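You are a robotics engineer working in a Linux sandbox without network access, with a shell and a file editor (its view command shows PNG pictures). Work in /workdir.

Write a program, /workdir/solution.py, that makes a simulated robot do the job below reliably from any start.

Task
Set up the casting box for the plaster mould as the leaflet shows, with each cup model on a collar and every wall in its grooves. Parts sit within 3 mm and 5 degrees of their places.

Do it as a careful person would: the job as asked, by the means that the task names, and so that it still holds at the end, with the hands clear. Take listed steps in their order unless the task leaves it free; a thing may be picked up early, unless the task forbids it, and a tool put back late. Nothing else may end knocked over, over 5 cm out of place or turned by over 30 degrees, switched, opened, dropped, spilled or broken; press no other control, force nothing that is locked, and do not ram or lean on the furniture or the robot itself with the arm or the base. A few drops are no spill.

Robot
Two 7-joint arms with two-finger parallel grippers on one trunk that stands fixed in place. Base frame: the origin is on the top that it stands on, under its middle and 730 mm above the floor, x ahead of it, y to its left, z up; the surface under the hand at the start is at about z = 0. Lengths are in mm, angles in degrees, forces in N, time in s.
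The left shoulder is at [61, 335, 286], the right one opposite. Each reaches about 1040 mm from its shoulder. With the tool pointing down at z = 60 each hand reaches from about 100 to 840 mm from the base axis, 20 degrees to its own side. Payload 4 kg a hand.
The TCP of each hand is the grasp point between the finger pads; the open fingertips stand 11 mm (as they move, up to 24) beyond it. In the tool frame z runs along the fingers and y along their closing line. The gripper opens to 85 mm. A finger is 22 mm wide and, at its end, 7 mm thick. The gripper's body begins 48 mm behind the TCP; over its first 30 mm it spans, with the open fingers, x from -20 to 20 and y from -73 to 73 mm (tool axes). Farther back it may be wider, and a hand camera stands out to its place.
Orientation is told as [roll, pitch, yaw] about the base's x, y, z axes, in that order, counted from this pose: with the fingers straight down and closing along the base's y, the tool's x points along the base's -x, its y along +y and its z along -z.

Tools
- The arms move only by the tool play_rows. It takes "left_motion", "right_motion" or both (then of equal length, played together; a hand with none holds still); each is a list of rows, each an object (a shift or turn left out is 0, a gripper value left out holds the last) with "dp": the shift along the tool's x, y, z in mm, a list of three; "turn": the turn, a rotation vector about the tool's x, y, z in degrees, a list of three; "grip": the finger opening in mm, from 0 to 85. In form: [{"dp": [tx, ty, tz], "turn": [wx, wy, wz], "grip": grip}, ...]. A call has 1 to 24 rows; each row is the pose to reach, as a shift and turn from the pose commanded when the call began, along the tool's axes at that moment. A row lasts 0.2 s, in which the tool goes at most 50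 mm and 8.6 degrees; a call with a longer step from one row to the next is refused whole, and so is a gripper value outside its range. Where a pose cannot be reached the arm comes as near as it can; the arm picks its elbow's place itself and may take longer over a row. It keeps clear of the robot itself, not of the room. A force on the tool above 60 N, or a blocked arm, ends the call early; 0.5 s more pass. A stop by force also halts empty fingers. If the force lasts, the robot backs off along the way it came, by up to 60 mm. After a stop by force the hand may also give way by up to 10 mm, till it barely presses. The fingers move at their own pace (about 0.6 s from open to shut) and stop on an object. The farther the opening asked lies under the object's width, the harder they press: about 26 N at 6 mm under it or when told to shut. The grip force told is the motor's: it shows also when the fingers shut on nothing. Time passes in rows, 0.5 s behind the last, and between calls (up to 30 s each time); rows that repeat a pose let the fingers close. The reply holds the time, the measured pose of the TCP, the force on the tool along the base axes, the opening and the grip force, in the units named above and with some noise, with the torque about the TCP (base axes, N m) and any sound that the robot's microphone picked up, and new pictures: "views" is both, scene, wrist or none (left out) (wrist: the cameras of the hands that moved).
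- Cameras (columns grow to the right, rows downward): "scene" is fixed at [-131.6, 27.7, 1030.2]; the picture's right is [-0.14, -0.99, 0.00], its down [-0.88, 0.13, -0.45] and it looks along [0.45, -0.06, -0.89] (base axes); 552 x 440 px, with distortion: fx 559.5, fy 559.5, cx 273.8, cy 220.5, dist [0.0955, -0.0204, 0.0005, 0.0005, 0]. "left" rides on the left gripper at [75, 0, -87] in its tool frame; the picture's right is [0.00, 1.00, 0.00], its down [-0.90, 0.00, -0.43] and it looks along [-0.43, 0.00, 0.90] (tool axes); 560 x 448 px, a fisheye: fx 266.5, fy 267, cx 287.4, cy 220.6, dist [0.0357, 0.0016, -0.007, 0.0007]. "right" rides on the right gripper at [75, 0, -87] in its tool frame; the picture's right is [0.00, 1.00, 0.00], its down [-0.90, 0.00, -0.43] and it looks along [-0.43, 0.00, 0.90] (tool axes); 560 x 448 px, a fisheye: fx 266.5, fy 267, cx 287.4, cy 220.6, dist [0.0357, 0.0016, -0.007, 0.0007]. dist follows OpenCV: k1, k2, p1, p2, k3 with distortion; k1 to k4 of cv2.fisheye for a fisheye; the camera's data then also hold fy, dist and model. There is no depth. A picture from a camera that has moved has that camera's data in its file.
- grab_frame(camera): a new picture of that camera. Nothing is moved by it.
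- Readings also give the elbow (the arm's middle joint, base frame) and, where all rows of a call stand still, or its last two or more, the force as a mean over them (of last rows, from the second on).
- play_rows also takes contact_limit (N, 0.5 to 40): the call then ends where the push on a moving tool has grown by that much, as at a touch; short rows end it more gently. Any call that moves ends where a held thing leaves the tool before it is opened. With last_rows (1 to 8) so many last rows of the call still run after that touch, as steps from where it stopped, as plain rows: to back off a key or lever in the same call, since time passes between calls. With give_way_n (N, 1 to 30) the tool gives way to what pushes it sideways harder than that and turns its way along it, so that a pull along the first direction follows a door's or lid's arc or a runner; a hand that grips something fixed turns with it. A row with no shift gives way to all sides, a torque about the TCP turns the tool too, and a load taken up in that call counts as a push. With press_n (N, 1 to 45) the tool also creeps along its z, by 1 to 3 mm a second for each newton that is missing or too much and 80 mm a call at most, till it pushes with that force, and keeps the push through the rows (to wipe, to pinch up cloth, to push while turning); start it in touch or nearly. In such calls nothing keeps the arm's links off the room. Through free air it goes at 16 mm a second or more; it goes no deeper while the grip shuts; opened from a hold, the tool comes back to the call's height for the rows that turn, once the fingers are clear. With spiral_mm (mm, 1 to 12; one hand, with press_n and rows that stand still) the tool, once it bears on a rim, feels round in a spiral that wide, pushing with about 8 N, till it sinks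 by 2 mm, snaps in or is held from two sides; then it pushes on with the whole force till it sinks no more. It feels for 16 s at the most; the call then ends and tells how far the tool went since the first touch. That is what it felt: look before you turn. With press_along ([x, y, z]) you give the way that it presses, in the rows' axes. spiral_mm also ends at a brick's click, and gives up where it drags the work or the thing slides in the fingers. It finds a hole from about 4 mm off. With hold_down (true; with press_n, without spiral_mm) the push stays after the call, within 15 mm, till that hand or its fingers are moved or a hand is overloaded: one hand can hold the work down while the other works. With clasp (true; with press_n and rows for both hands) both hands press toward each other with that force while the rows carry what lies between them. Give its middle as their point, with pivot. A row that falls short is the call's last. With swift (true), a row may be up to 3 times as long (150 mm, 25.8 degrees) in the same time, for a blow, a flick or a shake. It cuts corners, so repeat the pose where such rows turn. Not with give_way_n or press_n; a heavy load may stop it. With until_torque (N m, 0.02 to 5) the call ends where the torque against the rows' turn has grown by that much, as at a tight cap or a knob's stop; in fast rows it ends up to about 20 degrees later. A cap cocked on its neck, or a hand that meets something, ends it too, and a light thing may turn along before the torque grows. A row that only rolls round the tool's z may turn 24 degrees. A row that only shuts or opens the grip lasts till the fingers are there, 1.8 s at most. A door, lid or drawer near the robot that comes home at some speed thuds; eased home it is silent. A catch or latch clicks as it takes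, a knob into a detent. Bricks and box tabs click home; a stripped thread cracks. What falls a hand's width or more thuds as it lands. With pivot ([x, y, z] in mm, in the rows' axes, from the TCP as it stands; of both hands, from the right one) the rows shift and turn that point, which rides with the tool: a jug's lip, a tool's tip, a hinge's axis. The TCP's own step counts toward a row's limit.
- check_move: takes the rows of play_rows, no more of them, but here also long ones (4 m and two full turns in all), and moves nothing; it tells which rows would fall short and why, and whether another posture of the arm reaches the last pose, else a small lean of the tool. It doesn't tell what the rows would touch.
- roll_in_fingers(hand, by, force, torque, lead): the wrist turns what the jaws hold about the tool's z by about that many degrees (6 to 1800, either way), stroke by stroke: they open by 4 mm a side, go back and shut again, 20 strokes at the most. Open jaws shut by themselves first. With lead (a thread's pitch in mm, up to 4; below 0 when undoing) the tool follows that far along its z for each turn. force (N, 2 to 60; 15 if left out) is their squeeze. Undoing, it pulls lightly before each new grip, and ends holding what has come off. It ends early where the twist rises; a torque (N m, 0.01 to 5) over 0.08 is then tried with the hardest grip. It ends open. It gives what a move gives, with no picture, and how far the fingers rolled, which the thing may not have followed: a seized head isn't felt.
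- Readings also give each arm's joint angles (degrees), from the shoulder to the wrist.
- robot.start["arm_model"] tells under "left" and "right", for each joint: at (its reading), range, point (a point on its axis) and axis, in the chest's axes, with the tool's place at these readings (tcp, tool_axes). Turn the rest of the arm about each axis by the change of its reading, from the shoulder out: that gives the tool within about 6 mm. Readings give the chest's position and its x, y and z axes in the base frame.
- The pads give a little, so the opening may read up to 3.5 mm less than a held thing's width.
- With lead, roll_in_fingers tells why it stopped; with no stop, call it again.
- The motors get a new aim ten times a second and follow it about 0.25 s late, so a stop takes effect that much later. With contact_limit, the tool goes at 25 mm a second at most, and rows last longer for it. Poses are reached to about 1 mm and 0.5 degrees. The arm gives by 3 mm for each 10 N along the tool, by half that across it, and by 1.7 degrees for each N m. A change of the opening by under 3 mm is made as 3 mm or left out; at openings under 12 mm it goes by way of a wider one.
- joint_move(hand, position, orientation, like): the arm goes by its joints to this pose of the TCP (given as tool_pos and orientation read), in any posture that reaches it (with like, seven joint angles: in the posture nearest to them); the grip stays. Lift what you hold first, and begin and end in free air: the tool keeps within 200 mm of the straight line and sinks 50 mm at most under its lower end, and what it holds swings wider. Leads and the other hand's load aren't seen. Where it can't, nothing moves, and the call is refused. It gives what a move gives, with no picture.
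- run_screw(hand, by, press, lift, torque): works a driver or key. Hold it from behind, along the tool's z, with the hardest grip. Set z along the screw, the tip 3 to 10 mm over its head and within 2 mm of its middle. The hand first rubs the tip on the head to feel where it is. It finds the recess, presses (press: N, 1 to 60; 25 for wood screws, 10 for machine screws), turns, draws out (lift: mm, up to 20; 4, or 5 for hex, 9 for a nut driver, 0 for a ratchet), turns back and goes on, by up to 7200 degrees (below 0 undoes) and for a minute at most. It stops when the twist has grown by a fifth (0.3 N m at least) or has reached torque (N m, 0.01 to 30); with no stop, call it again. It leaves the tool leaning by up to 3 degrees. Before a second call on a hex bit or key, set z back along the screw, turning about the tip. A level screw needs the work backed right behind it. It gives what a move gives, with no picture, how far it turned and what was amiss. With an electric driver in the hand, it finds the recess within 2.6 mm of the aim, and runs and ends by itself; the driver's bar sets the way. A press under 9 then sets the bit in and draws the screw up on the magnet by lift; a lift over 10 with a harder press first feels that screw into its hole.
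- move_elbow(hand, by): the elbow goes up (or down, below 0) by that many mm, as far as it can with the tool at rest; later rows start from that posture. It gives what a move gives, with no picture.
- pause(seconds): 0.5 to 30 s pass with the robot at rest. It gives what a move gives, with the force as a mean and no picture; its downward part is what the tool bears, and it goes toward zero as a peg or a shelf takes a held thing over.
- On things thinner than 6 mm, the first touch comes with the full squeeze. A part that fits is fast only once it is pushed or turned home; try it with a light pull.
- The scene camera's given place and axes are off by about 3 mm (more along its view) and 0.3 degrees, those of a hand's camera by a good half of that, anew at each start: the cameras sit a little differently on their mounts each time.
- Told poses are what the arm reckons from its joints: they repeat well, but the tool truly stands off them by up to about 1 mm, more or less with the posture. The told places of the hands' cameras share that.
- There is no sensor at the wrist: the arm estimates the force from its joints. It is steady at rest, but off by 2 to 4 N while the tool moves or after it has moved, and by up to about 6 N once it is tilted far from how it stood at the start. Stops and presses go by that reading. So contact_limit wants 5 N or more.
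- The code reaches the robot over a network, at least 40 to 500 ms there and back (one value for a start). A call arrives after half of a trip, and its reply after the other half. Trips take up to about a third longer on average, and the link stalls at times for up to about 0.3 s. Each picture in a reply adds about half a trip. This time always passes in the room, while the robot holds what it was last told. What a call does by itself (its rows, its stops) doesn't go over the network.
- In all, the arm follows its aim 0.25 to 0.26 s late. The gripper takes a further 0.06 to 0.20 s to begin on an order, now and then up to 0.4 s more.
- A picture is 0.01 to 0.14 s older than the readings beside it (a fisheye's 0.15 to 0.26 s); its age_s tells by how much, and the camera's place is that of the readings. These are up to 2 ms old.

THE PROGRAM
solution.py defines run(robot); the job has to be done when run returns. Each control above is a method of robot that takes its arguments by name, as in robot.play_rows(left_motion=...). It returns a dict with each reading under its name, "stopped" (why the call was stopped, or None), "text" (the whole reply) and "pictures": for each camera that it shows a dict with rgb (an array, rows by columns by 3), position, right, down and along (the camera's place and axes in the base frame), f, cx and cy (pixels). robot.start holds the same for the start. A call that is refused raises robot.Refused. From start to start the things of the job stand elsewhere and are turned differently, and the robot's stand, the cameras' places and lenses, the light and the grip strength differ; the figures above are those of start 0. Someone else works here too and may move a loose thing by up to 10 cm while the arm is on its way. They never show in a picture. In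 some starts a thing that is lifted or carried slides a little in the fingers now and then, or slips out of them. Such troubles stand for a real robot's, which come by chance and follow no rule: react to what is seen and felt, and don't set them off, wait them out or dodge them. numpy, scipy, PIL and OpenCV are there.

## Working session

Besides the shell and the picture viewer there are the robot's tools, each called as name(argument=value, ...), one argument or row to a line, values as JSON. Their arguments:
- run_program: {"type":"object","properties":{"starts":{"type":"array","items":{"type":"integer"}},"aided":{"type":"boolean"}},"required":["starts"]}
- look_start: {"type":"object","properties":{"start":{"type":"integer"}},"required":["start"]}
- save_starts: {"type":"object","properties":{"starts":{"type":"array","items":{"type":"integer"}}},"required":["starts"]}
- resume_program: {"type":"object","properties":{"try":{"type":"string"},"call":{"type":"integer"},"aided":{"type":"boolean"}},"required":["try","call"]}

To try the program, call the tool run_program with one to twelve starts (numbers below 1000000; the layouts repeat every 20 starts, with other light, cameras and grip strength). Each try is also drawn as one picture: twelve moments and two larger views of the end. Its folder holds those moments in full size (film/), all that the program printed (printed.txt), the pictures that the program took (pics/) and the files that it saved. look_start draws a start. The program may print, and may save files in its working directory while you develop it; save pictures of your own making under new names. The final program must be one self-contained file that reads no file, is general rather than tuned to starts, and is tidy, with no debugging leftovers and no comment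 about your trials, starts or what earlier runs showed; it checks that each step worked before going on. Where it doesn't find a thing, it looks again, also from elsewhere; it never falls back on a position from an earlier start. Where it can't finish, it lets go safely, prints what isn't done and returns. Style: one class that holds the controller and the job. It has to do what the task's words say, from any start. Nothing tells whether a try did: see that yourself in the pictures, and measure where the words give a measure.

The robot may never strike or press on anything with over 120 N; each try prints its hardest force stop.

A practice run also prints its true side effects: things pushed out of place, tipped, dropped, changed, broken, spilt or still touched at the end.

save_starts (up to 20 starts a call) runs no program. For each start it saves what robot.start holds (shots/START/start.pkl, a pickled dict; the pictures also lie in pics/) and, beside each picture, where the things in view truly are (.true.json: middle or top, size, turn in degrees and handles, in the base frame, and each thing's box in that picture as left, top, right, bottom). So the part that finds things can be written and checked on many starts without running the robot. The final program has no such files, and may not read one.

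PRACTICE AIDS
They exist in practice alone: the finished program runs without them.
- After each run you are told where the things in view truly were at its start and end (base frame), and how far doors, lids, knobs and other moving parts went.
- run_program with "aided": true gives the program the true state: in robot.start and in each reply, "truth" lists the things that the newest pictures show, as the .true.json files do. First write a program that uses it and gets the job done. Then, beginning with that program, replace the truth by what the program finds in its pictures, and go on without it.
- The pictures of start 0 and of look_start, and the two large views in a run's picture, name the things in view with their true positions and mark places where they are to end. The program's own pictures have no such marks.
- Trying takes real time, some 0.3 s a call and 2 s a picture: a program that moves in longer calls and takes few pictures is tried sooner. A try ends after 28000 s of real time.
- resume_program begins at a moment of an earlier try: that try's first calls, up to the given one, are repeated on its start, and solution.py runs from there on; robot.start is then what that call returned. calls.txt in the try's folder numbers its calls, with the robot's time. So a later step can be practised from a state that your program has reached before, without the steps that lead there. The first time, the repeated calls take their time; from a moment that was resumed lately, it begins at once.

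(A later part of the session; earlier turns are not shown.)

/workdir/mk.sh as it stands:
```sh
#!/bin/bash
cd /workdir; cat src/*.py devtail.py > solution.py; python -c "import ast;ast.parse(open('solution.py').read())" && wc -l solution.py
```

run_program(
  starts=[236,237,239,240,241,242,243,244],
)

```text
start 236: the program ran to its end; ended at 917 s after 355 calls; force stops 0; side effects: none; picture: runs/032_start236/film.png
truly, at the start (base frame, mm): casting base middle [254.0, -81.0, 35.0], turned 24.0 degrees; model collar middle [260.0, -280.0, 19.0], turned -90.0 degrees; cup model middle [235.0, -483.0, 38.0], turned -44.0 degrees; model collar middle [242.0, -367.0, 19.0], turned -177.0 degrees; cup model middle [435.0, -429.0, 32.0], turned 74.0 degrees; corner post middle [350.0, -280.0, 68.0], turned -98.0 degrees; corner post middle [350.0, -365.0, 68.0], turned -93.0 degrees; corner post middle [435.0, -280.0, 68.0], turned 2.0 degrees; corner post middle [435.0, -365.0, 68.0], turned 7.0 degrees; long wall middle [435.0, 205.0, 66.0], turned -90.0 degrees; long wall middle [375.0, 205.0, 66.0], turned -90.0 degrees; short wall middle [315.0, 205.0, 66.0], turned -90.0 degrees; short wall middle [255.0, 205.0, 66.0], turned -90.0 degrees; tie bar middle [465.0, 25.0, 19.0], turned -92.0 degrees; tie bar middle [465.0, -155.0, 19.0], turned -88.0 degrees; mould board middle [360.0, -85.0, 6.0], turned -90.0 degrees
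truly, at the end (base frame, mm): casting base middle [253.0, -81.0, 35.0], turned 23.0 degrees; model collar middle [215.0, -97.0, 37.0], turned -67.0 degrees; cup model middle [215.0, -98.0, 70.0], turned 40.0 degrees; model collar middle [291.0, -65.0, 39.0], turned -47.0 degrees; cup model middle [290.0, -65.0, 66.0], turned 158.0 degrees; corner post middle [366.0, -97.0, 77.0], turned 113.0 degrees; corner post middle [318.0, 13.0, 77.0], turned -156.0 degrees; corner post middle [187.0, -175.0, 74.0], turned 24.0 degrees; corner post middle [139.0, -65.0, 73.0], turned -67.0 degrees; long wall middle [229.0, -27.0, 73.0], turned -157.0 degrees; long wall middle [277.0, -136.0, 74.0], turned -157.0 degrees; short wall middle [343.0, -42.0, 75.0], turned -66.0 degrees; short wall middle [163.0, -120.0, 71.0], turned -66.0 degrees; tie bar middle [160.0, -121.0, 121.0], turned 114.0 degrees; tie bar middle [343.0, -42.0, 124.0], turned 114.0 degrees; blue t-shirt middle [328.0, -676.0, 32.0], its own corners (two of the hem, then the upper outer ends) [[249.0, -680.0, 1.0], [321.0, -672.0, 1.0], [377.0, -774.0, 1.0], [273.0, -599.0, 1.0]], the middle of its top edge [412.0, -698.0, 5.0], 20% lying open
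Setback: the collar is not where it was.
All parts are in their places.

start 237: the program ran to its end; ended at 827 s after 346 calls; force stops 0; side effects: none; picture: runs/032_start237/film.png
truly, at the start (base frame, mm): casting base middle [310.0, 15.0, 36.0], turned 104.0 degrees; model collar middle [265.0, -201.0, 19.0], turned 88.0 degrees; cup model middle [192.0, -375.0, 33.0], turned 180.0 degrees; model collar middle [218.0, -294.0, 19.0], turned -149.0 degrees; cup model middle [371.0, -349.0, 32.0], turned -73.0 degrees; corner post middle [349.0, -194.0, 68.0], turned -98.0 degrees; corner post middle [349.0, -279.0, 68.0], turned -93.0 degrees; corner post middle [434.0, -194.0, 68.0], turned 2.0 degrees; corner post middle [434.0, -279.0, 68.0], turned 7.0 degrees; long wall middle [437.0, 291.0, 66.0], turned -90.0 degrees; long wall middle [377.0, 291.0, 66.0], turned -90.0 degrees; short wall middle [317.0, 291.0, 66.0], turned -90.0 degrees; short wall middle [257.0, 292.0, 66.0], turned -90.0 degrees; tie bar middle [466.0, 111.0, 19.0], turned -92.0 degrees; tie bar middle [465.0, -69.0, 19.0], turned -88.0 degrees; wall holder middle [347.0, 291.0, 28.0], turned -90.0 degrees
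truly, at the end (base frame, mm): casting base middle [310.0, 15.0, 36.0], turned 104.0 degrees; model collar middle [301.0, 55.0, 39.0], turned 103.0 degrees; cup model middle [321.0, -24.0, 72.0], turned -46.0 degrees; model collar middle [321.0, -24.0, 39.0], turned -150.0 degrees; cup model middle [300.0, 55.0, 66.0], turned -89.0 degrees; corner post middle [392.0, -65.0, 77.0], turned 105.0 degrees; corner post middle [344.0, 125.0, 77.0], turned -166.0 degrees; corner post middle [228.0, 95.0, 77.0], turned -76.0 degrees; corner post middle [276.0, -94.0, 77.0], turned 14.0 degrees; long wall middle [368.0, 30.0, 74.0], turned -76.0 degrees; long wall middle [252.0, 0.0, 74.0], turned -76.0 degrees; short wall middle [287.0, 110.0, 74.0], turned 14.0 degrees; short wall middle [334.0, -79.0, 74.0], turned 14.0 degrees; tie bar middle [334.0, -81.0, 124.0], turned 14.0 degrees; tie bar middle [286.0, 112.0, 124.0], turned 14.0 degrees; blue t-shirt middle [328.0, -576.0, 32.0], its own corners (two of the hem, then the upper outer ends) [[249.0, -580.0, 1.0], [321.0, -572.0, 1.0], [378.0, -674.0, 1.0], [274.0, -499.0, 1.0]], the middle of its top edge [412.0, -598.0, 5.0], 20% lying open
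All parts are in their places.

start 239: the program ran to its end; ended at 850 s after 350 calls; force stops 0; side effects: none; picture: runs/032_start239/film.png
truly, at the start (base frame, mm): casting base middle [320.0, 15.0, 36.0], turned -90.0 degrees; model collar middle [260.0, -180.0, 19.0], turned -90.0 degrees; cup model middle [174.0, -277.0, 26.0], turned 23.0 degrees; model collar middle [175.0, -359.0, 7.0], turned 2.0 degrees; cup model middle [448.0, -318.0, 32.0], turned 179.0 degrees; corner post middle [350.0, -180.0, 68.0], turned -98.0 degrees; corner post middle [350.0, -265.0, 68.0], turned -93.0 degrees; corner post middle [435.0, -180.0, 68.0], turned 2.0 degrees; corner post middle [435.0, -265.0, 68.0], turned 7.0 degrees; long wall middle [435.0, 305.0, 66.0], turned -90.0 degrees; long wall middle [375.0, 305.0, 66.0], turned -90.0 degrees; short wall middle [315.0, 305.0, 66.0], turned -90.0 degrees; short wall middle [255.0, 305.0, 66.0], turned -90.0 degrees; tie bar middle [465.0, 125.0, 19.0], turned -92.0 degrees; tie bar middle [447.0, -57.0, 19.0], turned 95.0 degrees; wall holder middle [345.0, 305.0, 28.0], turned -90.0 degrees
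truly, at the end (base frame, mm): casting base middle [320.0, 15.0, 36.0], turned -90.0 degrees; model collar middle [320.0, 56.0, 39.0], turned -60.0 degrees; cup model middle [321.0, 56.0, 72.0], turned 68.0 degrees; model collar middle [320.0, -26.0, 39.0], turned 92.0 degrees; cup model middle [320.0, -26.0, 66.0], turned 179.0 degrees; corner post middle [380.0, 113.0, 77.0], turned -180.0 degrees; corner post middle [380.0, -83.0, 77.0], turned 90.0 degrees; corner post middle [260.0, -83.0, 77.0], turned 0.0 degrees; corner post middle [260.0, 113.0, 77.0], turned -90.0 degrees; long wall middle [380.0, 16.0, 74.0], turned 90.0 degrees; long wall middle [260.0, 16.0, 74.0], turned -90.0 degrees; short wall middle [321.0, -82.0, 74.0], turned -180.0 degrees; tie bar middle [320.0, 115.0, 124.0], turned -180.0 degrees; tie bar middle [321.0, -84.0, 124.0], turned 180.0 degrees; blue t-shirt middle [328.0, -576.0, 32.0], its own corners (two of the hem, then the upper outer ends) [[249.0, -580.0, 1.0], [321.0, -572.0, 1.0], [378.0, -674.0, 1.0], [274.0, -499.0, 1.0]], the middle of its top edge [412.0, -598.0, 5.0], 20% lying open; wall holder middle [345.0, 305.0, 28.0], turned -90.0 degrees
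All parts are in their places.

start 240: the program ran to its end; ended at 993 s after 376 calls; force stops 0; side effects: none; picture: runs/032_start240/film.png
truly, at the start (base frame, mm): casting base middle [248.0, -34.0, 35.0], turned -6.0 degrees; model collar middle [281.0, -218.0, 19.0], turned 13.0 degrees; cup model middle [283.0, -420.0, 38.0], turned -70.0 degrees; model collar middle [155.0, -293.0, 7.0], turned -102.0 degrees; cup model middle [350.0, -405.0, 32.0], turned -90.0 degrees; corner post middle [350.0, -230.0, 68.0], turned -98.0 degrees; corner post middle [350.0, -315.0, 68.0], turned -93.0 degrees; corner post middle [435.0, -230.0, 68.0], turned 2.0 degrees; corner post middle [435.0, -315.0, 68.0], turned 7.0 degrees; long wall middle [435.0, 255.0, 66.0], turned -90.0 degrees; long wall middle [375.0, 255.0, 66.0], turned -90.0 degrees; short wall middle [315.0, 255.0, 66.0], turned -90.0 degrees; short wall middle [255.0, 255.0, 66.0], turned -90.0 degrees; tie bar middle [465.0, 75.0, 19.0], turned -92.0 degrees; tie bar middle [492.0, -130.0, 19.0], turned -83.0 degrees; mould board middle [360.0, -35.0, 6.0], turned -90.0 degrees
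truly, at the end (base frame, mm): casting base middle [248.0, -34.0, 35.0], turned -6.0 degrees; model collar middle [288.0, -38.0, 38.0], turned 48.0 degrees; cup model middle [206.0, -30.0, 69.0], turned 14.0 degrees; model collar middle [207.0, -29.0, 37.0], turned -123.0 degrees; cup model middle [288.0, -38.0, 65.0], turned -6.0 degrees; corner post middle [350.0, 15.0, 77.0], turned 174.0 degrees; corner post middle [338.0, -103.0, 76.0], turned 84.0 degrees; corner post middle [143.0, -83.0, 73.0], turned -6.0 degrees; corner post middle [156.0, 36.0, 74.0], turned -96.0 degrees; long wall middle [240.0, -93.0, 73.0], turned 174.0 degrees; long wall middle [253.0, 25.0, 73.0], turned 174.0 degrees; short wall middle [344.0, -44.0, 74.0], turned -96.0 degrees; short wall middle [150.0, -23.0, 71.0], turned -96.0 degrees; tie bar middle [147.0, -24.0, 121.0], turned -96.0 degrees; tie bar middle [345.0, -44.0, 124.0], turned -96.0 degrees; blue t-shirt middle [328.0, -626.0, 32.0], its own corners (two of the hem, then the upper outer ends) [[249.0, -630.0, 1.0], [321.0, -622.0, 1.0], [378.0, -724.0, 1.0], [274.0, -549.0, 1.0]], the middle of its top edge [412.0, -648.0, 5.0], 20% lying open
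Setback: the collar is not where it was.
Setback: the collar has slipped out of the fingers.
All parts are in their places.

start 241: the program ran to its end; ended at 1024 s after 405 calls; force stops 0; side effects: none; picture: runs/032_start241/film.png
truly, at the start (base frame, mm): casting base middle [246.0, -15.0, 35.0], turned -17.0 degrees; model collar middle [271.0, -202.0, 19.0], turned -84.0 degrees; cup model middle [175.0, -371.0, 26.0], turned -54.0 degrees; model collar middle [282.0, -292.0, 19.0], turned -151.0 degrees; cup model middle [418.0, -416.0, 32.0], turned 40.0 degrees; corner post middle [350.0, -230.0, 68.0], turned -98.0 degrees; corner post middle [350.0, -315.0, 68.0], turned -93.0 degrees; corner post middle [435.0, -230.0, 68.0], turned 2.0 degrees; corner post middle [435.0, -315.0, 68.0], turned 7.0 degrees; long wall middle [435.0, 255.0, 66.0], turned -90.0 degrees; long wall middle [375.0, 255.0, 66.0], turned -90.0 degrees; short wall middle [315.0, 255.0, 66.0], turned -90.0 degrees; short wall middle [255.0, 255.0, 66.0], turned -90.0 degrees; tie bar middle [465.0, 75.0, 19.0], turned -92.0 degrees; tie bar middle [478.0, -117.0, 19.0], turned -93.0 degrees; mould board middle [360.0, -35.0, 6.0], turned -90.0 degrees
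truly, at the end (base frame, mm): casting base middle [246.0, -15.0, 35.0], turned -17.0 degrees; model collar middle [207.0, -3.0, 37.0], turned -41.0 degrees; cup model middle [206.0, -3.0, 69.0], turned 49.0 degrees; model collar middle [284.0, -27.0, 38.0], turned 28.0 degrees; cup model middle [285.0, -27.0, 65.0], turned 158.0 degrees; corner post middle [356.0, 13.0, 77.0], turned 163.0 degrees; corner post middle [320.0, -101.0, 77.0], turned 73.0 degrees; corner post middle [134.0, -43.0, 73.0], turned -17.0 degrees; corner post middle [169.0, 71.0, 74.0], turned -107.0 degrees; long wall middle [227.0, -72.0, 73.0], turned 163.0 degrees; long wall middle [263.0, 42.0, 73.0], turned 163.0 degrees; short wall middle [152.0, 14.0, 71.0], turned -107.0 degrees; tie bar middle [339.0, -44.0, 124.0], turned 73.0 degrees; tie bar middle [149.0, 14.0, 121.0], turned -107.0 degrees; blue t-shirt middle [328.0, -626.0, 32.0], its own corners (two of the hem, then the upper outer ends) [[249.0, -630.0, 1.0], [321.0, -622.0, 1.0], [377.0, -724.0, 1.0], [273.0, -549.0, 1.0]], the middle of its top edge [412.0, -648.0, 5.0], 20% lying open; wall holder middle [344.0, 255.0, 28.0], turned -90.0 degrees
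Setback: the left hand fell short: its way is barred.
All parts are in their places.

start 242: the program ran to its end; ended at 963 s after 361 calls; force stops 0; side effects: none; picture: runs/032_start242/film.png
truly, at the start (base frame, mm): casting base middle [320.0, 65.0, 36.0], turned -90.0 degrees; model collar middle [260.0, -130.0, 19.0], turned -90.0 degrees; cup model middle [230.0, -336.0, 38.0], turned 0.0 degrees; model collar middle [202.0, -214.0, 17.0], turned -155.0 degrees; cup model middle [323.0, -311.0, 32.0], turned -18.0 degrees; corner post middle [350.0, -130.0, 68.0], turned -98.0 degrees; corner post middle [350.0, -215.0, 68.0], turned -93.0 degrees; corner post middle [435.0, -130.0, 68.0], turned 2.0 degrees; corner post middle [435.0, -215.0, 68.0], turned 7.0 degrees; long wall middle [435.0, 355.0, 66.0], turned -90.0 degrees; long wall middle [375.0, 355.0, 66.0], turned -90.0 degrees; short wall middle [315.0, 355.0, 66.0], turned -90.0 degrees; short wall middle [255.0, 355.0, 66.0], turned -90.0 degrees; tie bar middle [465.0, 175.0, 19.0], turned -92.0 degrees; tie bar middle [486.0, -87.0, 19.0], turned -99.0 degrees; wall holder middle [345.0, 355.0, 28.0], turned -90.0 degrees
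truly, at the end (base frame, mm): casting base middle [320.0, 65.0, 36.0], turned -90.0 degrees; model collar middle [320.0, 106.0, 39.0], turned -90.0 degrees; cup model middle [321.0, 106.0, 72.0], turned 105.0 degrees; model collar middle [320.0, 24.0, 39.0], turned -125.0 degrees; cup model middle [320.0, 24.0, 66.0], turned 57.0 degrees; corner post middle [380.0, 163.0, 77.0], turned -180.0 degrees; corner post middle [380.0, -33.0, 77.0], turned 90.0 degrees; corner post middle [260.0, 163.0, 77.0], turned -90.0 degrees; corner post middle [260.0, -33.0, 77.0], turned 0.0 degrees; long wall middle [260.0, 65.0, 74.0], turned -90.0 degrees; long wall middle [380.0, 65.0, 74.0], turned 90.0 degrees; short wall middle [321.0, -33.0, 74.0], turned -180.0 degrees; short wall middle [320.0, 162.0, 74.0], turned -180.0 degrees; tie bar middle [320.0, 164.0, 124.0], turned 0.0 degrees; tie bar middle [320.0, -35.0, 124.0], turned 180.0 degrees; blue t-shirt middle [328.0, -526.0, 32.0], its own corners (two of the hem, then the upper outer ends) [[249.0, -530.0, 1.0], [321.0, -522.0, 1.0], [377.0, -624.0, 1.0], [273.0, -449.0, 1.0]], the middle of its top edge [412.0, -548.0, 5.0], 20% lying open
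Setback: the tie bar is not where it was.
All parts are in their places.

start 243: the program ran to its end; ended at 865 s after 356 calls; force stops 0; side effects: none; picture: runs/032_start243/film.png
truly, at the start (base frame, mm): casting base middle [211.0, -79.0, 36.0], turned 58.0 degrees; model collar middle [383.0, -474.0, 19.0], turned 157.0 degrees; cup model middle [138.0, -440.0, 32.0], turned -85.0 degrees; model collar middle [233.0, -382.0, 19.0], turned 93.0 degrees; cup model middle [301.0, -463.0, 32.0], turned -90.0 degrees; corner post middle [300.0, -288.0, 68.0], turned -98.0 degrees; corner post middle [300.0, -373.0, 68.0], turned -93.0 degrees; corner post middle [385.0, -288.0, 68.0], turned 2.0 degrees; corner post middle [385.0, -373.0, 68.0], turned 7.0 degrees; long wall middle [384.0, 197.0, 66.0], turned -90.0 degrees; long wall middle [324.0, 197.0, 66.0], turned -90.0 degrees; short wall middle [264.0, 197.0, 66.0], turned -90.0 degrees; short wall middle [204.0, 197.0, 66.0], turned -90.0 degrees; tie bar middle [414.0, 18.0, 19.0], turned -92.0 degrees; tie bar middle [415.0, -162.0, 19.0], turned -88.0 degrees; wall holder middle [294.0, 197.0, 28.0], turned -90.0 degrees
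truly, at the end (base frame, mm): casting base middle [211.0, -79.0, 36.0], turned 58.0 degrees; model collar middle [232.0, -44.0, 39.0], turned -175.0 degrees; cup model middle [190.0, -114.0, 72.0], turned 3.0 degrees; model collar middle [189.0, -113.0, 39.0], turned -119.0 degrees; cup model middle [233.0, -44.0, 66.0], turned 73.0 degrees; corner post middle [313.0, -28.0, 77.0], turned 148.0 degrees; corner post middle [212.0, 35.0, 77.0], turned -122.0 degrees; corner post middle [210.0, -194.0, 77.0], turned 58.0 degrees; corner post middle [108.0, -130.0, 77.0], turned -32.0 degrees; long wall middle [160.0, -48.0, 74.0], turned -122.0 degrees; long wall middle [261.0, -110.0, 74.0], turned -122.0 degrees; short wall middle [262.0, 3.0, 74.0], turned -32.0 degrees; short wall middle [159.0, -162.0, 74.0], turned -32.0 degrees; tie bar middle [158.0, -163.0, 124.0], turned 148.0 degrees; tie bar middle [263.0, 5.0, 124.0], turned 148.0 degrees; blue t-shirt middle [278.0, -676.0, 32.0], its own corners (two of the hem, then the upper outer ends) [[199.0, -680.0, 1.0], [271.0, -672.0, 1.0], [328.0, -774.0, 1.0], [224.0, -599.0, 1.0]], the middle of its top edge [362.0, -698.0, 5.0], 20% lying open
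All parts are in their places.

start 244: the program ran to its end; ended at 910 s after 346 calls; force stops 0; side effects: none; picture: runs/032_start244/film.png
truly, at the start (base frame, mm): casting base middle [276.0, 19.0, 36.0], turned -34.0 degrees; model collar middle [254.0, -166.0, 19.0], turned -90.0 degrees; cup model middle [258.0, -280.0, 38.0], turned 113.0 degrees; model collar middle [167.0, -377.0, 7.0], turned 166.0 degrees; cup model middle [392.0, -325.0, 32.0], turned -37.0 degrees; corner post middle [344.0, -166.0, 68.0], turned -98.0 degrees; corner post middle [344.0, -251.0, 68.0], turned -93.0 degrees; corner post middle [429.0, -166.0, 68.0], turned 2.0 degrees; corner post middle [429.0, -251.0, 68.0], turned 7.0 degrees; long wall middle [428.0, 320.0, 66.0], turned -90.0 degrees; long wall middle [368.0, 319.0, 66.0], turned -90.0 degrees; short wall middle [308.0, 319.0, 66.0], turned -90.0 degrees; short wall middle [248.0, 319.0, 66.0], turned -90.0 degrees; tie bar middle [458.0, 140.0, 19.0], turned -92.0 degrees; tie bar middle [485.0, -142.0, 19.0], turned -97.0 degrees; mould board middle [353.0, 29.0, 6.0], turned -90.0 degrees
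truly, at the end (base frame, mm): casting base middle [276.0, 19.0, 36.0], turned -34.0 degrees; model collar middle [311.0, -4.0, 39.0], turned -64.0 degrees; cup model middle [243.0, 43.0, 72.0], turned -176.0 degrees; model collar middle [243.0, 43.0, 39.0], turned -79.0 degrees; cup model middle [310.0, -4.0, 66.0], turned 167.0 degrees; corner post middle [391.0, 14.0, 77.0], turned 146.0 degrees; corner post middle [324.0, -85.0, 77.0], turned 55.0 degrees; corner post middle [162.0, 25.0, 77.0], turned -34.0 degrees; corner post middle [229.0, 124.0, 77.0], turned -124.0 degrees; long wall middle [311.0, 68.0, 74.0], turned -34.0 degrees; long wall middle [243.0, -30.0, 74.0], turned -35.0 degrees; short wall middle [358.0, -36.0, 74.0], turned -124.0 degrees; short wall middle [196.0, 74.0, 74.0], turned -124.0 degrees; tie bar middle [359.0, -36.0, 124.0], turned 55.0 degrees; tie bar middle [194.0, 76.0, 124.0], turned -124.0 degrees; blue t-shirt middle [328.0, -576.0, 32.0], its own corners (two of the hem, then the upper outer ends) [[249.0, -580.0, 1.0], [321.0, -572.0, 1.0], [378.0, -674.0, 1.0], [274.0, -499.0, 1.0]], the middle of its top edge [412.0, -598.0, 5.0], 20% lying open
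All parts are in their places.
```

```bash
cd /workdir && for s in 239 241; do ls runs/032_start$s/pics/*.png | tail -4; ls runs/032_start$s/film | tail -4; done; python - <<'EOF'
import glob, cv2, numpy as np
rows=[]
for s in (239,241):
    fs=sorted(glob.glob(f'runs/032_start{s}/pics/*.png'))[-3:]
    ims=[cv2.imread(f) for f in fs]
    for im,f in zip(ims,fs): cv2.putText(im,f'{s} {f.split("/")[-1]}',(90,20),0,0.6,(0,255,255),2)
    rows.append(np.hstack(ims))
cv2.imwrite('view/a.png',np.vstack(rows))
EOF
```

```text
runs/032_start239/pics/381_right.png
runs/032_start239/pics/388_right.png
runs/032_start239/pics/390_right.png
runs/032_start239/pics/392_right.png
08_439s.png
09_546s.png
10_685s.png
11_850s.png
runs/032_start241/pics/440_right.png
runs/032_start241/pics/446_right.png
runs/032_start241/pics/448_right.png
runs/032_start241/pics/451_right.png
08_536s.png
09_666s.png
10_910s.png
11_1024s.png
```

View /workdir/view/a.png

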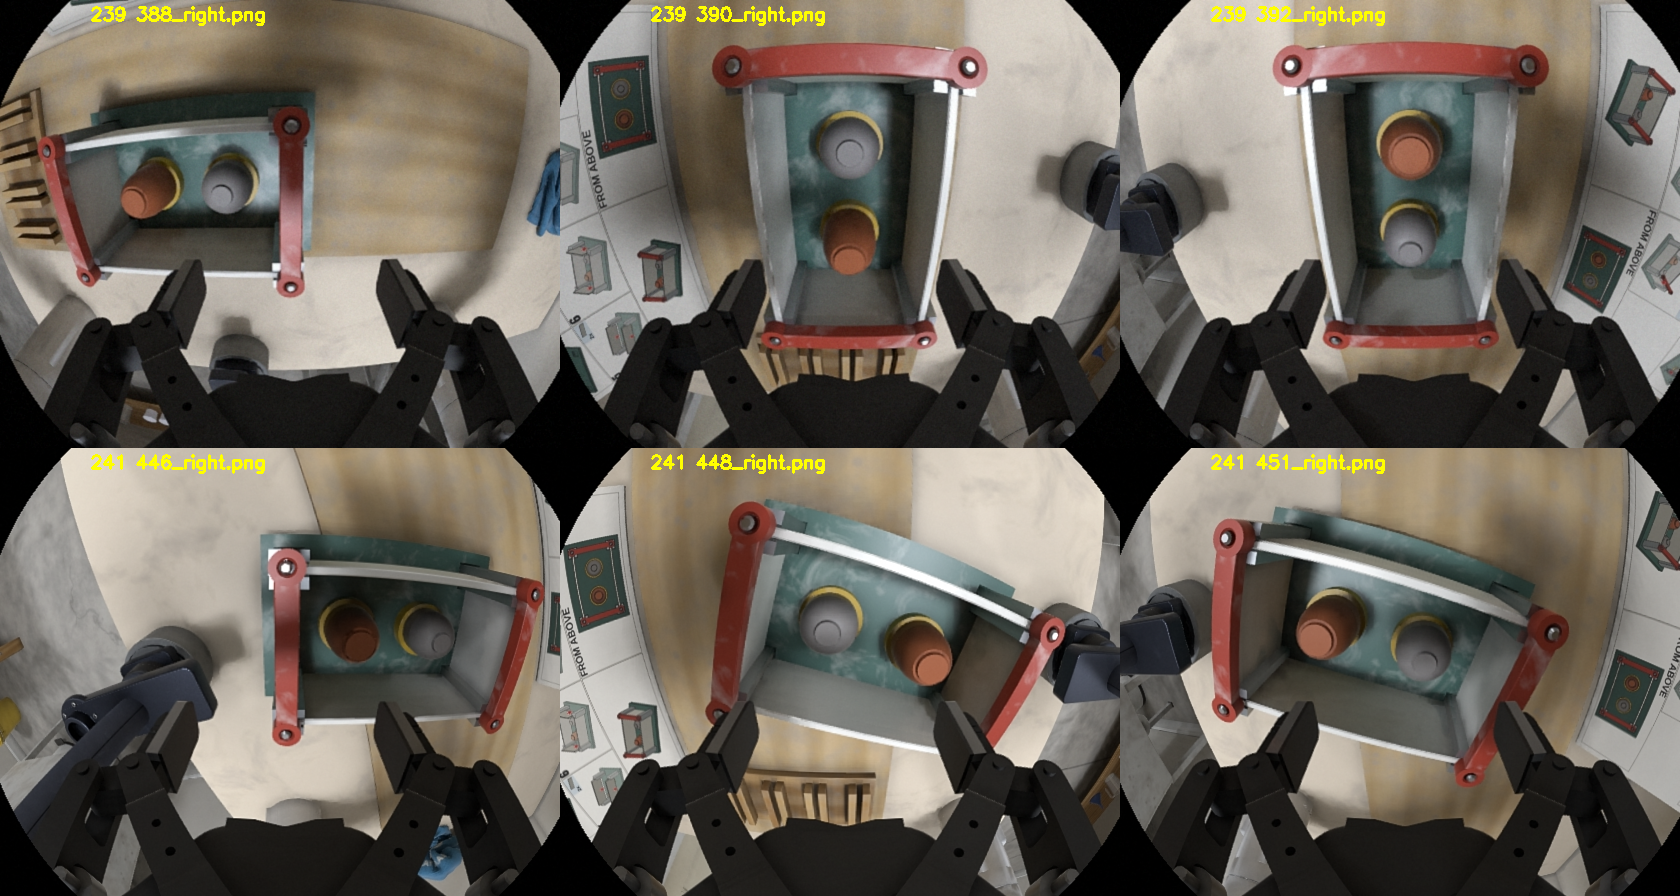

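```bash
cd /workdir && ls runs/032_start241; head -5 runs/032_start241/calls.txt | cut -c1-200; grep -n -i 'stop\|refus\|short' runs/032_start241/calls.txt | cut -c1-260 | head -20; cat runs/032_start241/printed.txt | head
```

```text
calls.txt
film
film.png
pics
printed.txt
solution.py
1 0.2 s grab_frame
2 0.4 s grab_frame
3 6.2 s joint_move
4 8.0 s joint_move
5 14.2 s joint_move
Setback: the left hand fell short: its way is barred.
All parts are in their places.
```

```bash
cd /workdir && awk '{printf "%s:%s:%s ", $1, $2, substr($4,1,5)} END{print ""}' runs/032_start241/calls.txt | fold -w 200 | tail -22; ls runs/032_start241/pics/*.png | sed 's/.*\///;s/.png//' | tr '\n' ' '
```

```text
:play_ 135:390.9:joint 136:391.1:check 137:392.2:play_ 138:394.3:play_ 139:396.1:play_ 140:397.4:play_ 141:400.4:play_ 142:401.5:play_ 143:403.2:play_ 144:404.8:play_ 145:409.7:joint 146:409.9:check 1
47:410.9:play_ 148:413.1:play_ 149:414.7:play_ 150:417.8:play_ 151:419.8:play_ 152:421.3:play_ 153:422.8:play_ 154:423.9:play_ 155:431.8:joint 156:432.0:check 157:433.0:play_ 158:435.3:play_ 159:436.7
:play_ 160:438.0:play_ 161:441.1:play_ 162:442.1:play_ 163:443.8:play_ 164:445.4:play_ 165:458.6:joint 166:458.8:check 167:459.8:play_ 168:461.7:play_ 169:463.3:play_ 170:466.6:play_ 171:468.4:play_ 1
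72:469.9:play_ 173:471.5:play_ 174:472.6:play_ 175:483.1:joint 176:485.9:joint 177:486.0:check 178:487.1:play_ 179:489.3:play_ 180:491.0:play_ 181:492.2:play_ 182:495.4:play_ 183:496.6:play_ 184:498.3
:play_ 185:499.9:play_ 186:507.8:joint 187:508.0:check 188:509.1:play_ 189:511.0:play_ 190:512.7:play_ 191:516.0:play_ 192:518.0:play_ 193:519.6:play_ 194:521.1:play_ 195:522.2:play_ 196:527.0:joint 1
97:527.1:check 198:528.2:play_ 199:530.4:play_ 200:532.1:play_ 201:533.3:play_ 202:536.4:play_ 203:537.5:play_ 204:539.1:play_ 205:540.8:play_ 206:549.1:joint 207:550.2:play_ 208:560.4:joint 209:561.4
:play_ 210:565.5:joint 211:568.6:joint 212:571.8:joint 213:572.0:check 214:573.1:play_ 215:574.9:play_ 216:576.2:play_ 217:579.3:play_ 218:580.7:play_ 219:582.1:play_ 220:583.6:play_ 221:584.7:play_ 2
22:588.7:joint 223:588.9:check 224:589.9:play_ 225:591.5:play_ 226:593.1:play_ 227:594.4:play_ 228:599.6:play_ 229:601.7:play_ 230:603.3:play_ 231:605.0:play_ 232:609.1:joint 233:609.3:check 234:610.4
:play_ 235:612.3:play_ 236:613.7:play_ 237:616.8:play_ 238:618.3:play_ 239:619.8:play_ 240:621.3:play_ 241:622.4:play_ 242:629.8:joint 243:630.0:check 244:631.1:play_ 245:632.7:play_ 246:634.4:play_ 2
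47:635.7:play_ 248:638.0:play_ 249:640.2:play_ 250:643.9:play_ 251:645.1:play_ 252:648.0:play_ 253:649.1:play_ 254:651.1:play_ 255:652.4:play_ 256:656.5:play_ 257:658.0:play_ 258:659.1:play_ 259:662.2
:play_ 260:663.2:play_ 261:665.2:play_ 262:666.5:play_ 263:670.5:play_ 264:672.0:play_ 265:673.0:play_ 266:675.9:play_ 267:677.0:play_ 268:678.9:play_ 269:680.2:play_ 270:684.1:play_ 271:685.8:play_ 2
72:686.9:play_ 273:688.3:play_ 274:695.2:joint 275:696.6:play_ 276:697.9:play_ 277:699.4:play_ 278:700.8:play_ 279:701.9:play_ 280:703.5:play_ 281:705.2:play_ 282:706.4:joint 283:707.5:play_ 284:717.5
:joint 285:718.6:play_ 286:726.7:joint 287:727.7:play_ 288:737.8:joint 289:738.9:play_ 290:747.0:joint 291:747.1:check 292:748.2:play_ 293:749.5:play_ 294:750.8:play_ 295:754.1:play_ 296:755.5:play_ 2
97:756.9:play_ 298:758.4:play_ 299:759.5:play_ 300:764.4:joint 301:764.6:check 302:765.7:play_ 303:767.3:play_ 304:769.1:play_ 305:770.3:play_ 306:775.6:play_ 307:776.7:play_ 308:778.4:play_ 309:780.1
:play_ 310:784.8:joint 311:785.9:play_ 312:796.1:joint 313:797.2:play_ 314:810.6:joint 315:810.8:check 316:811.9:play_ 317:813.6:play_ 318:814.9:play_ 319:818.0:play_ 320:819.3:play_ 321:820.8:play_ 3
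22:822.3:play_ 323:823.4:play_ 324:826.6:joint 325:826.8:check 326:827.9:play_ 327:829.5:play_ 328:831.2:play_ 329:832.5:play_ 330:838.1:play_ 331:839.2:play_ 332:840.9:play_ 333:842.5:play_ 334:847.5
:joint 335:847.6:check 336:848.7:play_ 337:850.4:play_ 338:851.7:play_ 339:855.0:play_ 340:856.4:play_ 341:857.9:play_ 342:859.4:play_ 343:860.5:play_ 344:863.9:joint 345:864.2:check 346:865.3:play_ 3
47:866.8:play_ 348:868.8:play_ 349:870.1:play_ 350:875.6:play_ 351:876.7:play_ 352:878.4:play_ 353:880.1:play_ 354:882.3:joint 355:883.4:play_ 356:893.6:joint 357:894.7:play_ 358:907.5:joint 359:907.6
:check 360:908.7:play_ 361:910.4:play_ 362:911.6:play_ 363:914.7:play_ 364:916.3:play_ 365:917.8:play_ 366:919.4:play_ 367:920.5:play_ 368:931.5:joint 369:931.6:check 370:932.7:play_ 371:934.3:play_ 3
72:936.3:play_ 373:937.6:play_ 374:940.9:play_ 375:941.9:play_ 376:943.6:play_ 377:945.3:play_ 378:953.0:joint 379:960.1:joint 380:964.1:joint 381:964.3:check 382:965.4:play_ 383:967.0:play_ 384:968.3
:play_ 385:971.6:play_ 386:973.1:play_ 387:974.6:play_ 388:976.1:play_ 389:977.1:play_ 390:981.8:joint 391:982.0:check 392:983.1:play_ 393:984.6:play_ 394:986.2:play_ 395:987.5:play_ 396:990.7:play_ 3
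97:991.8:play_ 398:993.5:play_ 399:995.1:play_ 400:1003.5:joint 401:1004.6:play_ 402:1014.9:joint 403:1016.1:play_ 404:1020.4:joint 405:1023.5:joint 
000_left 000_right 000_scene 001_left 002_right 008_left 010_left 014_left 016_left 025_right 027_right 030_right 033_right 035_right 040_right 041_right 043_right 048_right 052_right 053_right 060_right 069_left 070_left 072_left 077_left 081_left 082_left 089_left 093_left 095_left 102_right 103_right 105_right 110_right 113_right 114_right 121_right 127_right 128_right 130_right 135_right 139_right 140_right 147_right 150_right 153_right 156_right 157_right 159_right 164_right 167_right 168_right 175_right 178_right 179_right 181_right 185_right 189_right 190_right 196_right 200_right 201_right 203_right 207_right 212_right 213_right 219_right 222_right 224_right 226_right 230_right 233_right 234_right 241_right 243_right 245_right 251_left 252_left 254_left 258_left 261_left 262_left 269_left 272_left 273_left 275_left 279_left 282_left 283_left 290_left 292_left 297_left 299_left 305_left 307_left 312_left 324_left 326_left 328_left 330_left 334_left 335_left 337_left 341_left 344_left 345_left 352_left 354_left 356_left 359_left 360_left 362_left 367_left 370_left 371_left 377_left 380_left 381_left 383_left 387_left 391_left 392_left 398_left 400_left 402_left 405_left 406_left 409_left 413_left 416_left 417_left 423_left 429_right 430_right 432_right 436_right 439_right 440_right 446_right 448_right 451_right 
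```

```bash
cd /workdir && python - <<'EOF'
import glob, cv2, numpy as np
names=['269_left','272_left','273_left','275_left','279_left','282_left','283_left','290_left','292_left','297_left','299_left','305_left','307_left','312_left','324_left','326_left']
ims=[]
for n in names:
    im=cv2.imread(f'runs/032_start241/pics/{n}.png'); cv2.putText(im,n,(90,24),0,0.8,(0,255,255),2); ims.append(cv2.resize(im,None,fx=0.85,fy=0.85,interpolation=cv2.INTER_AREA))
cv2.imwrite('view/a.png',np.vstack([np.hstack(ims[i:i+4]) for i in range(0,16,4)]))
EOF
```

```text
(no output)
```

View /workdir/view/a.png

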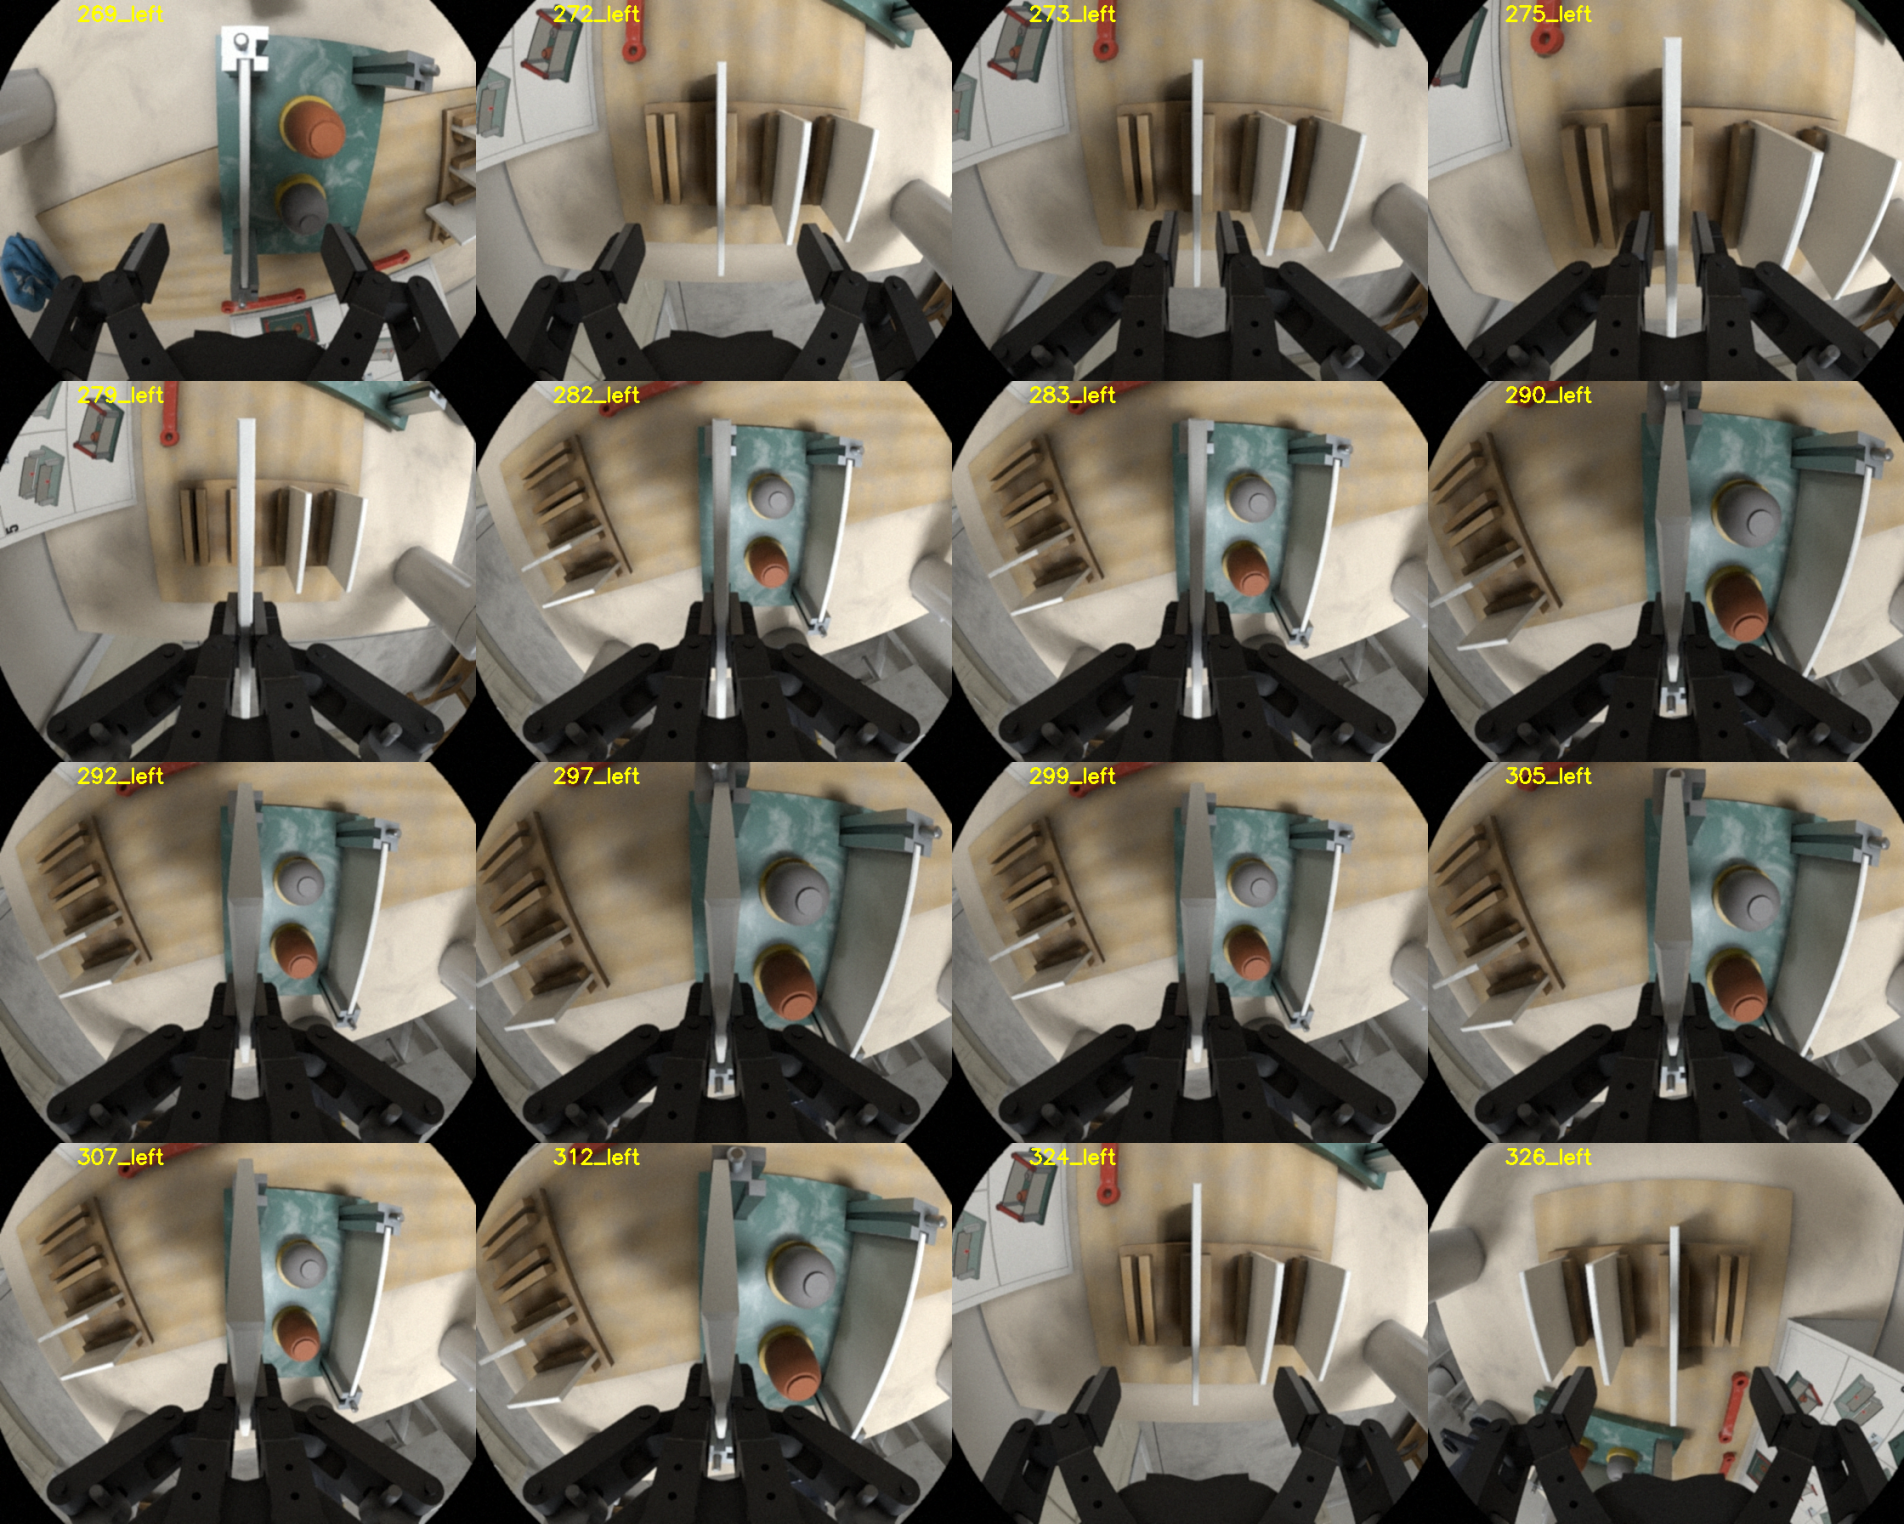

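```bash
cd /workdir && ./mk.sh
```

```text
1669 solution.py
```

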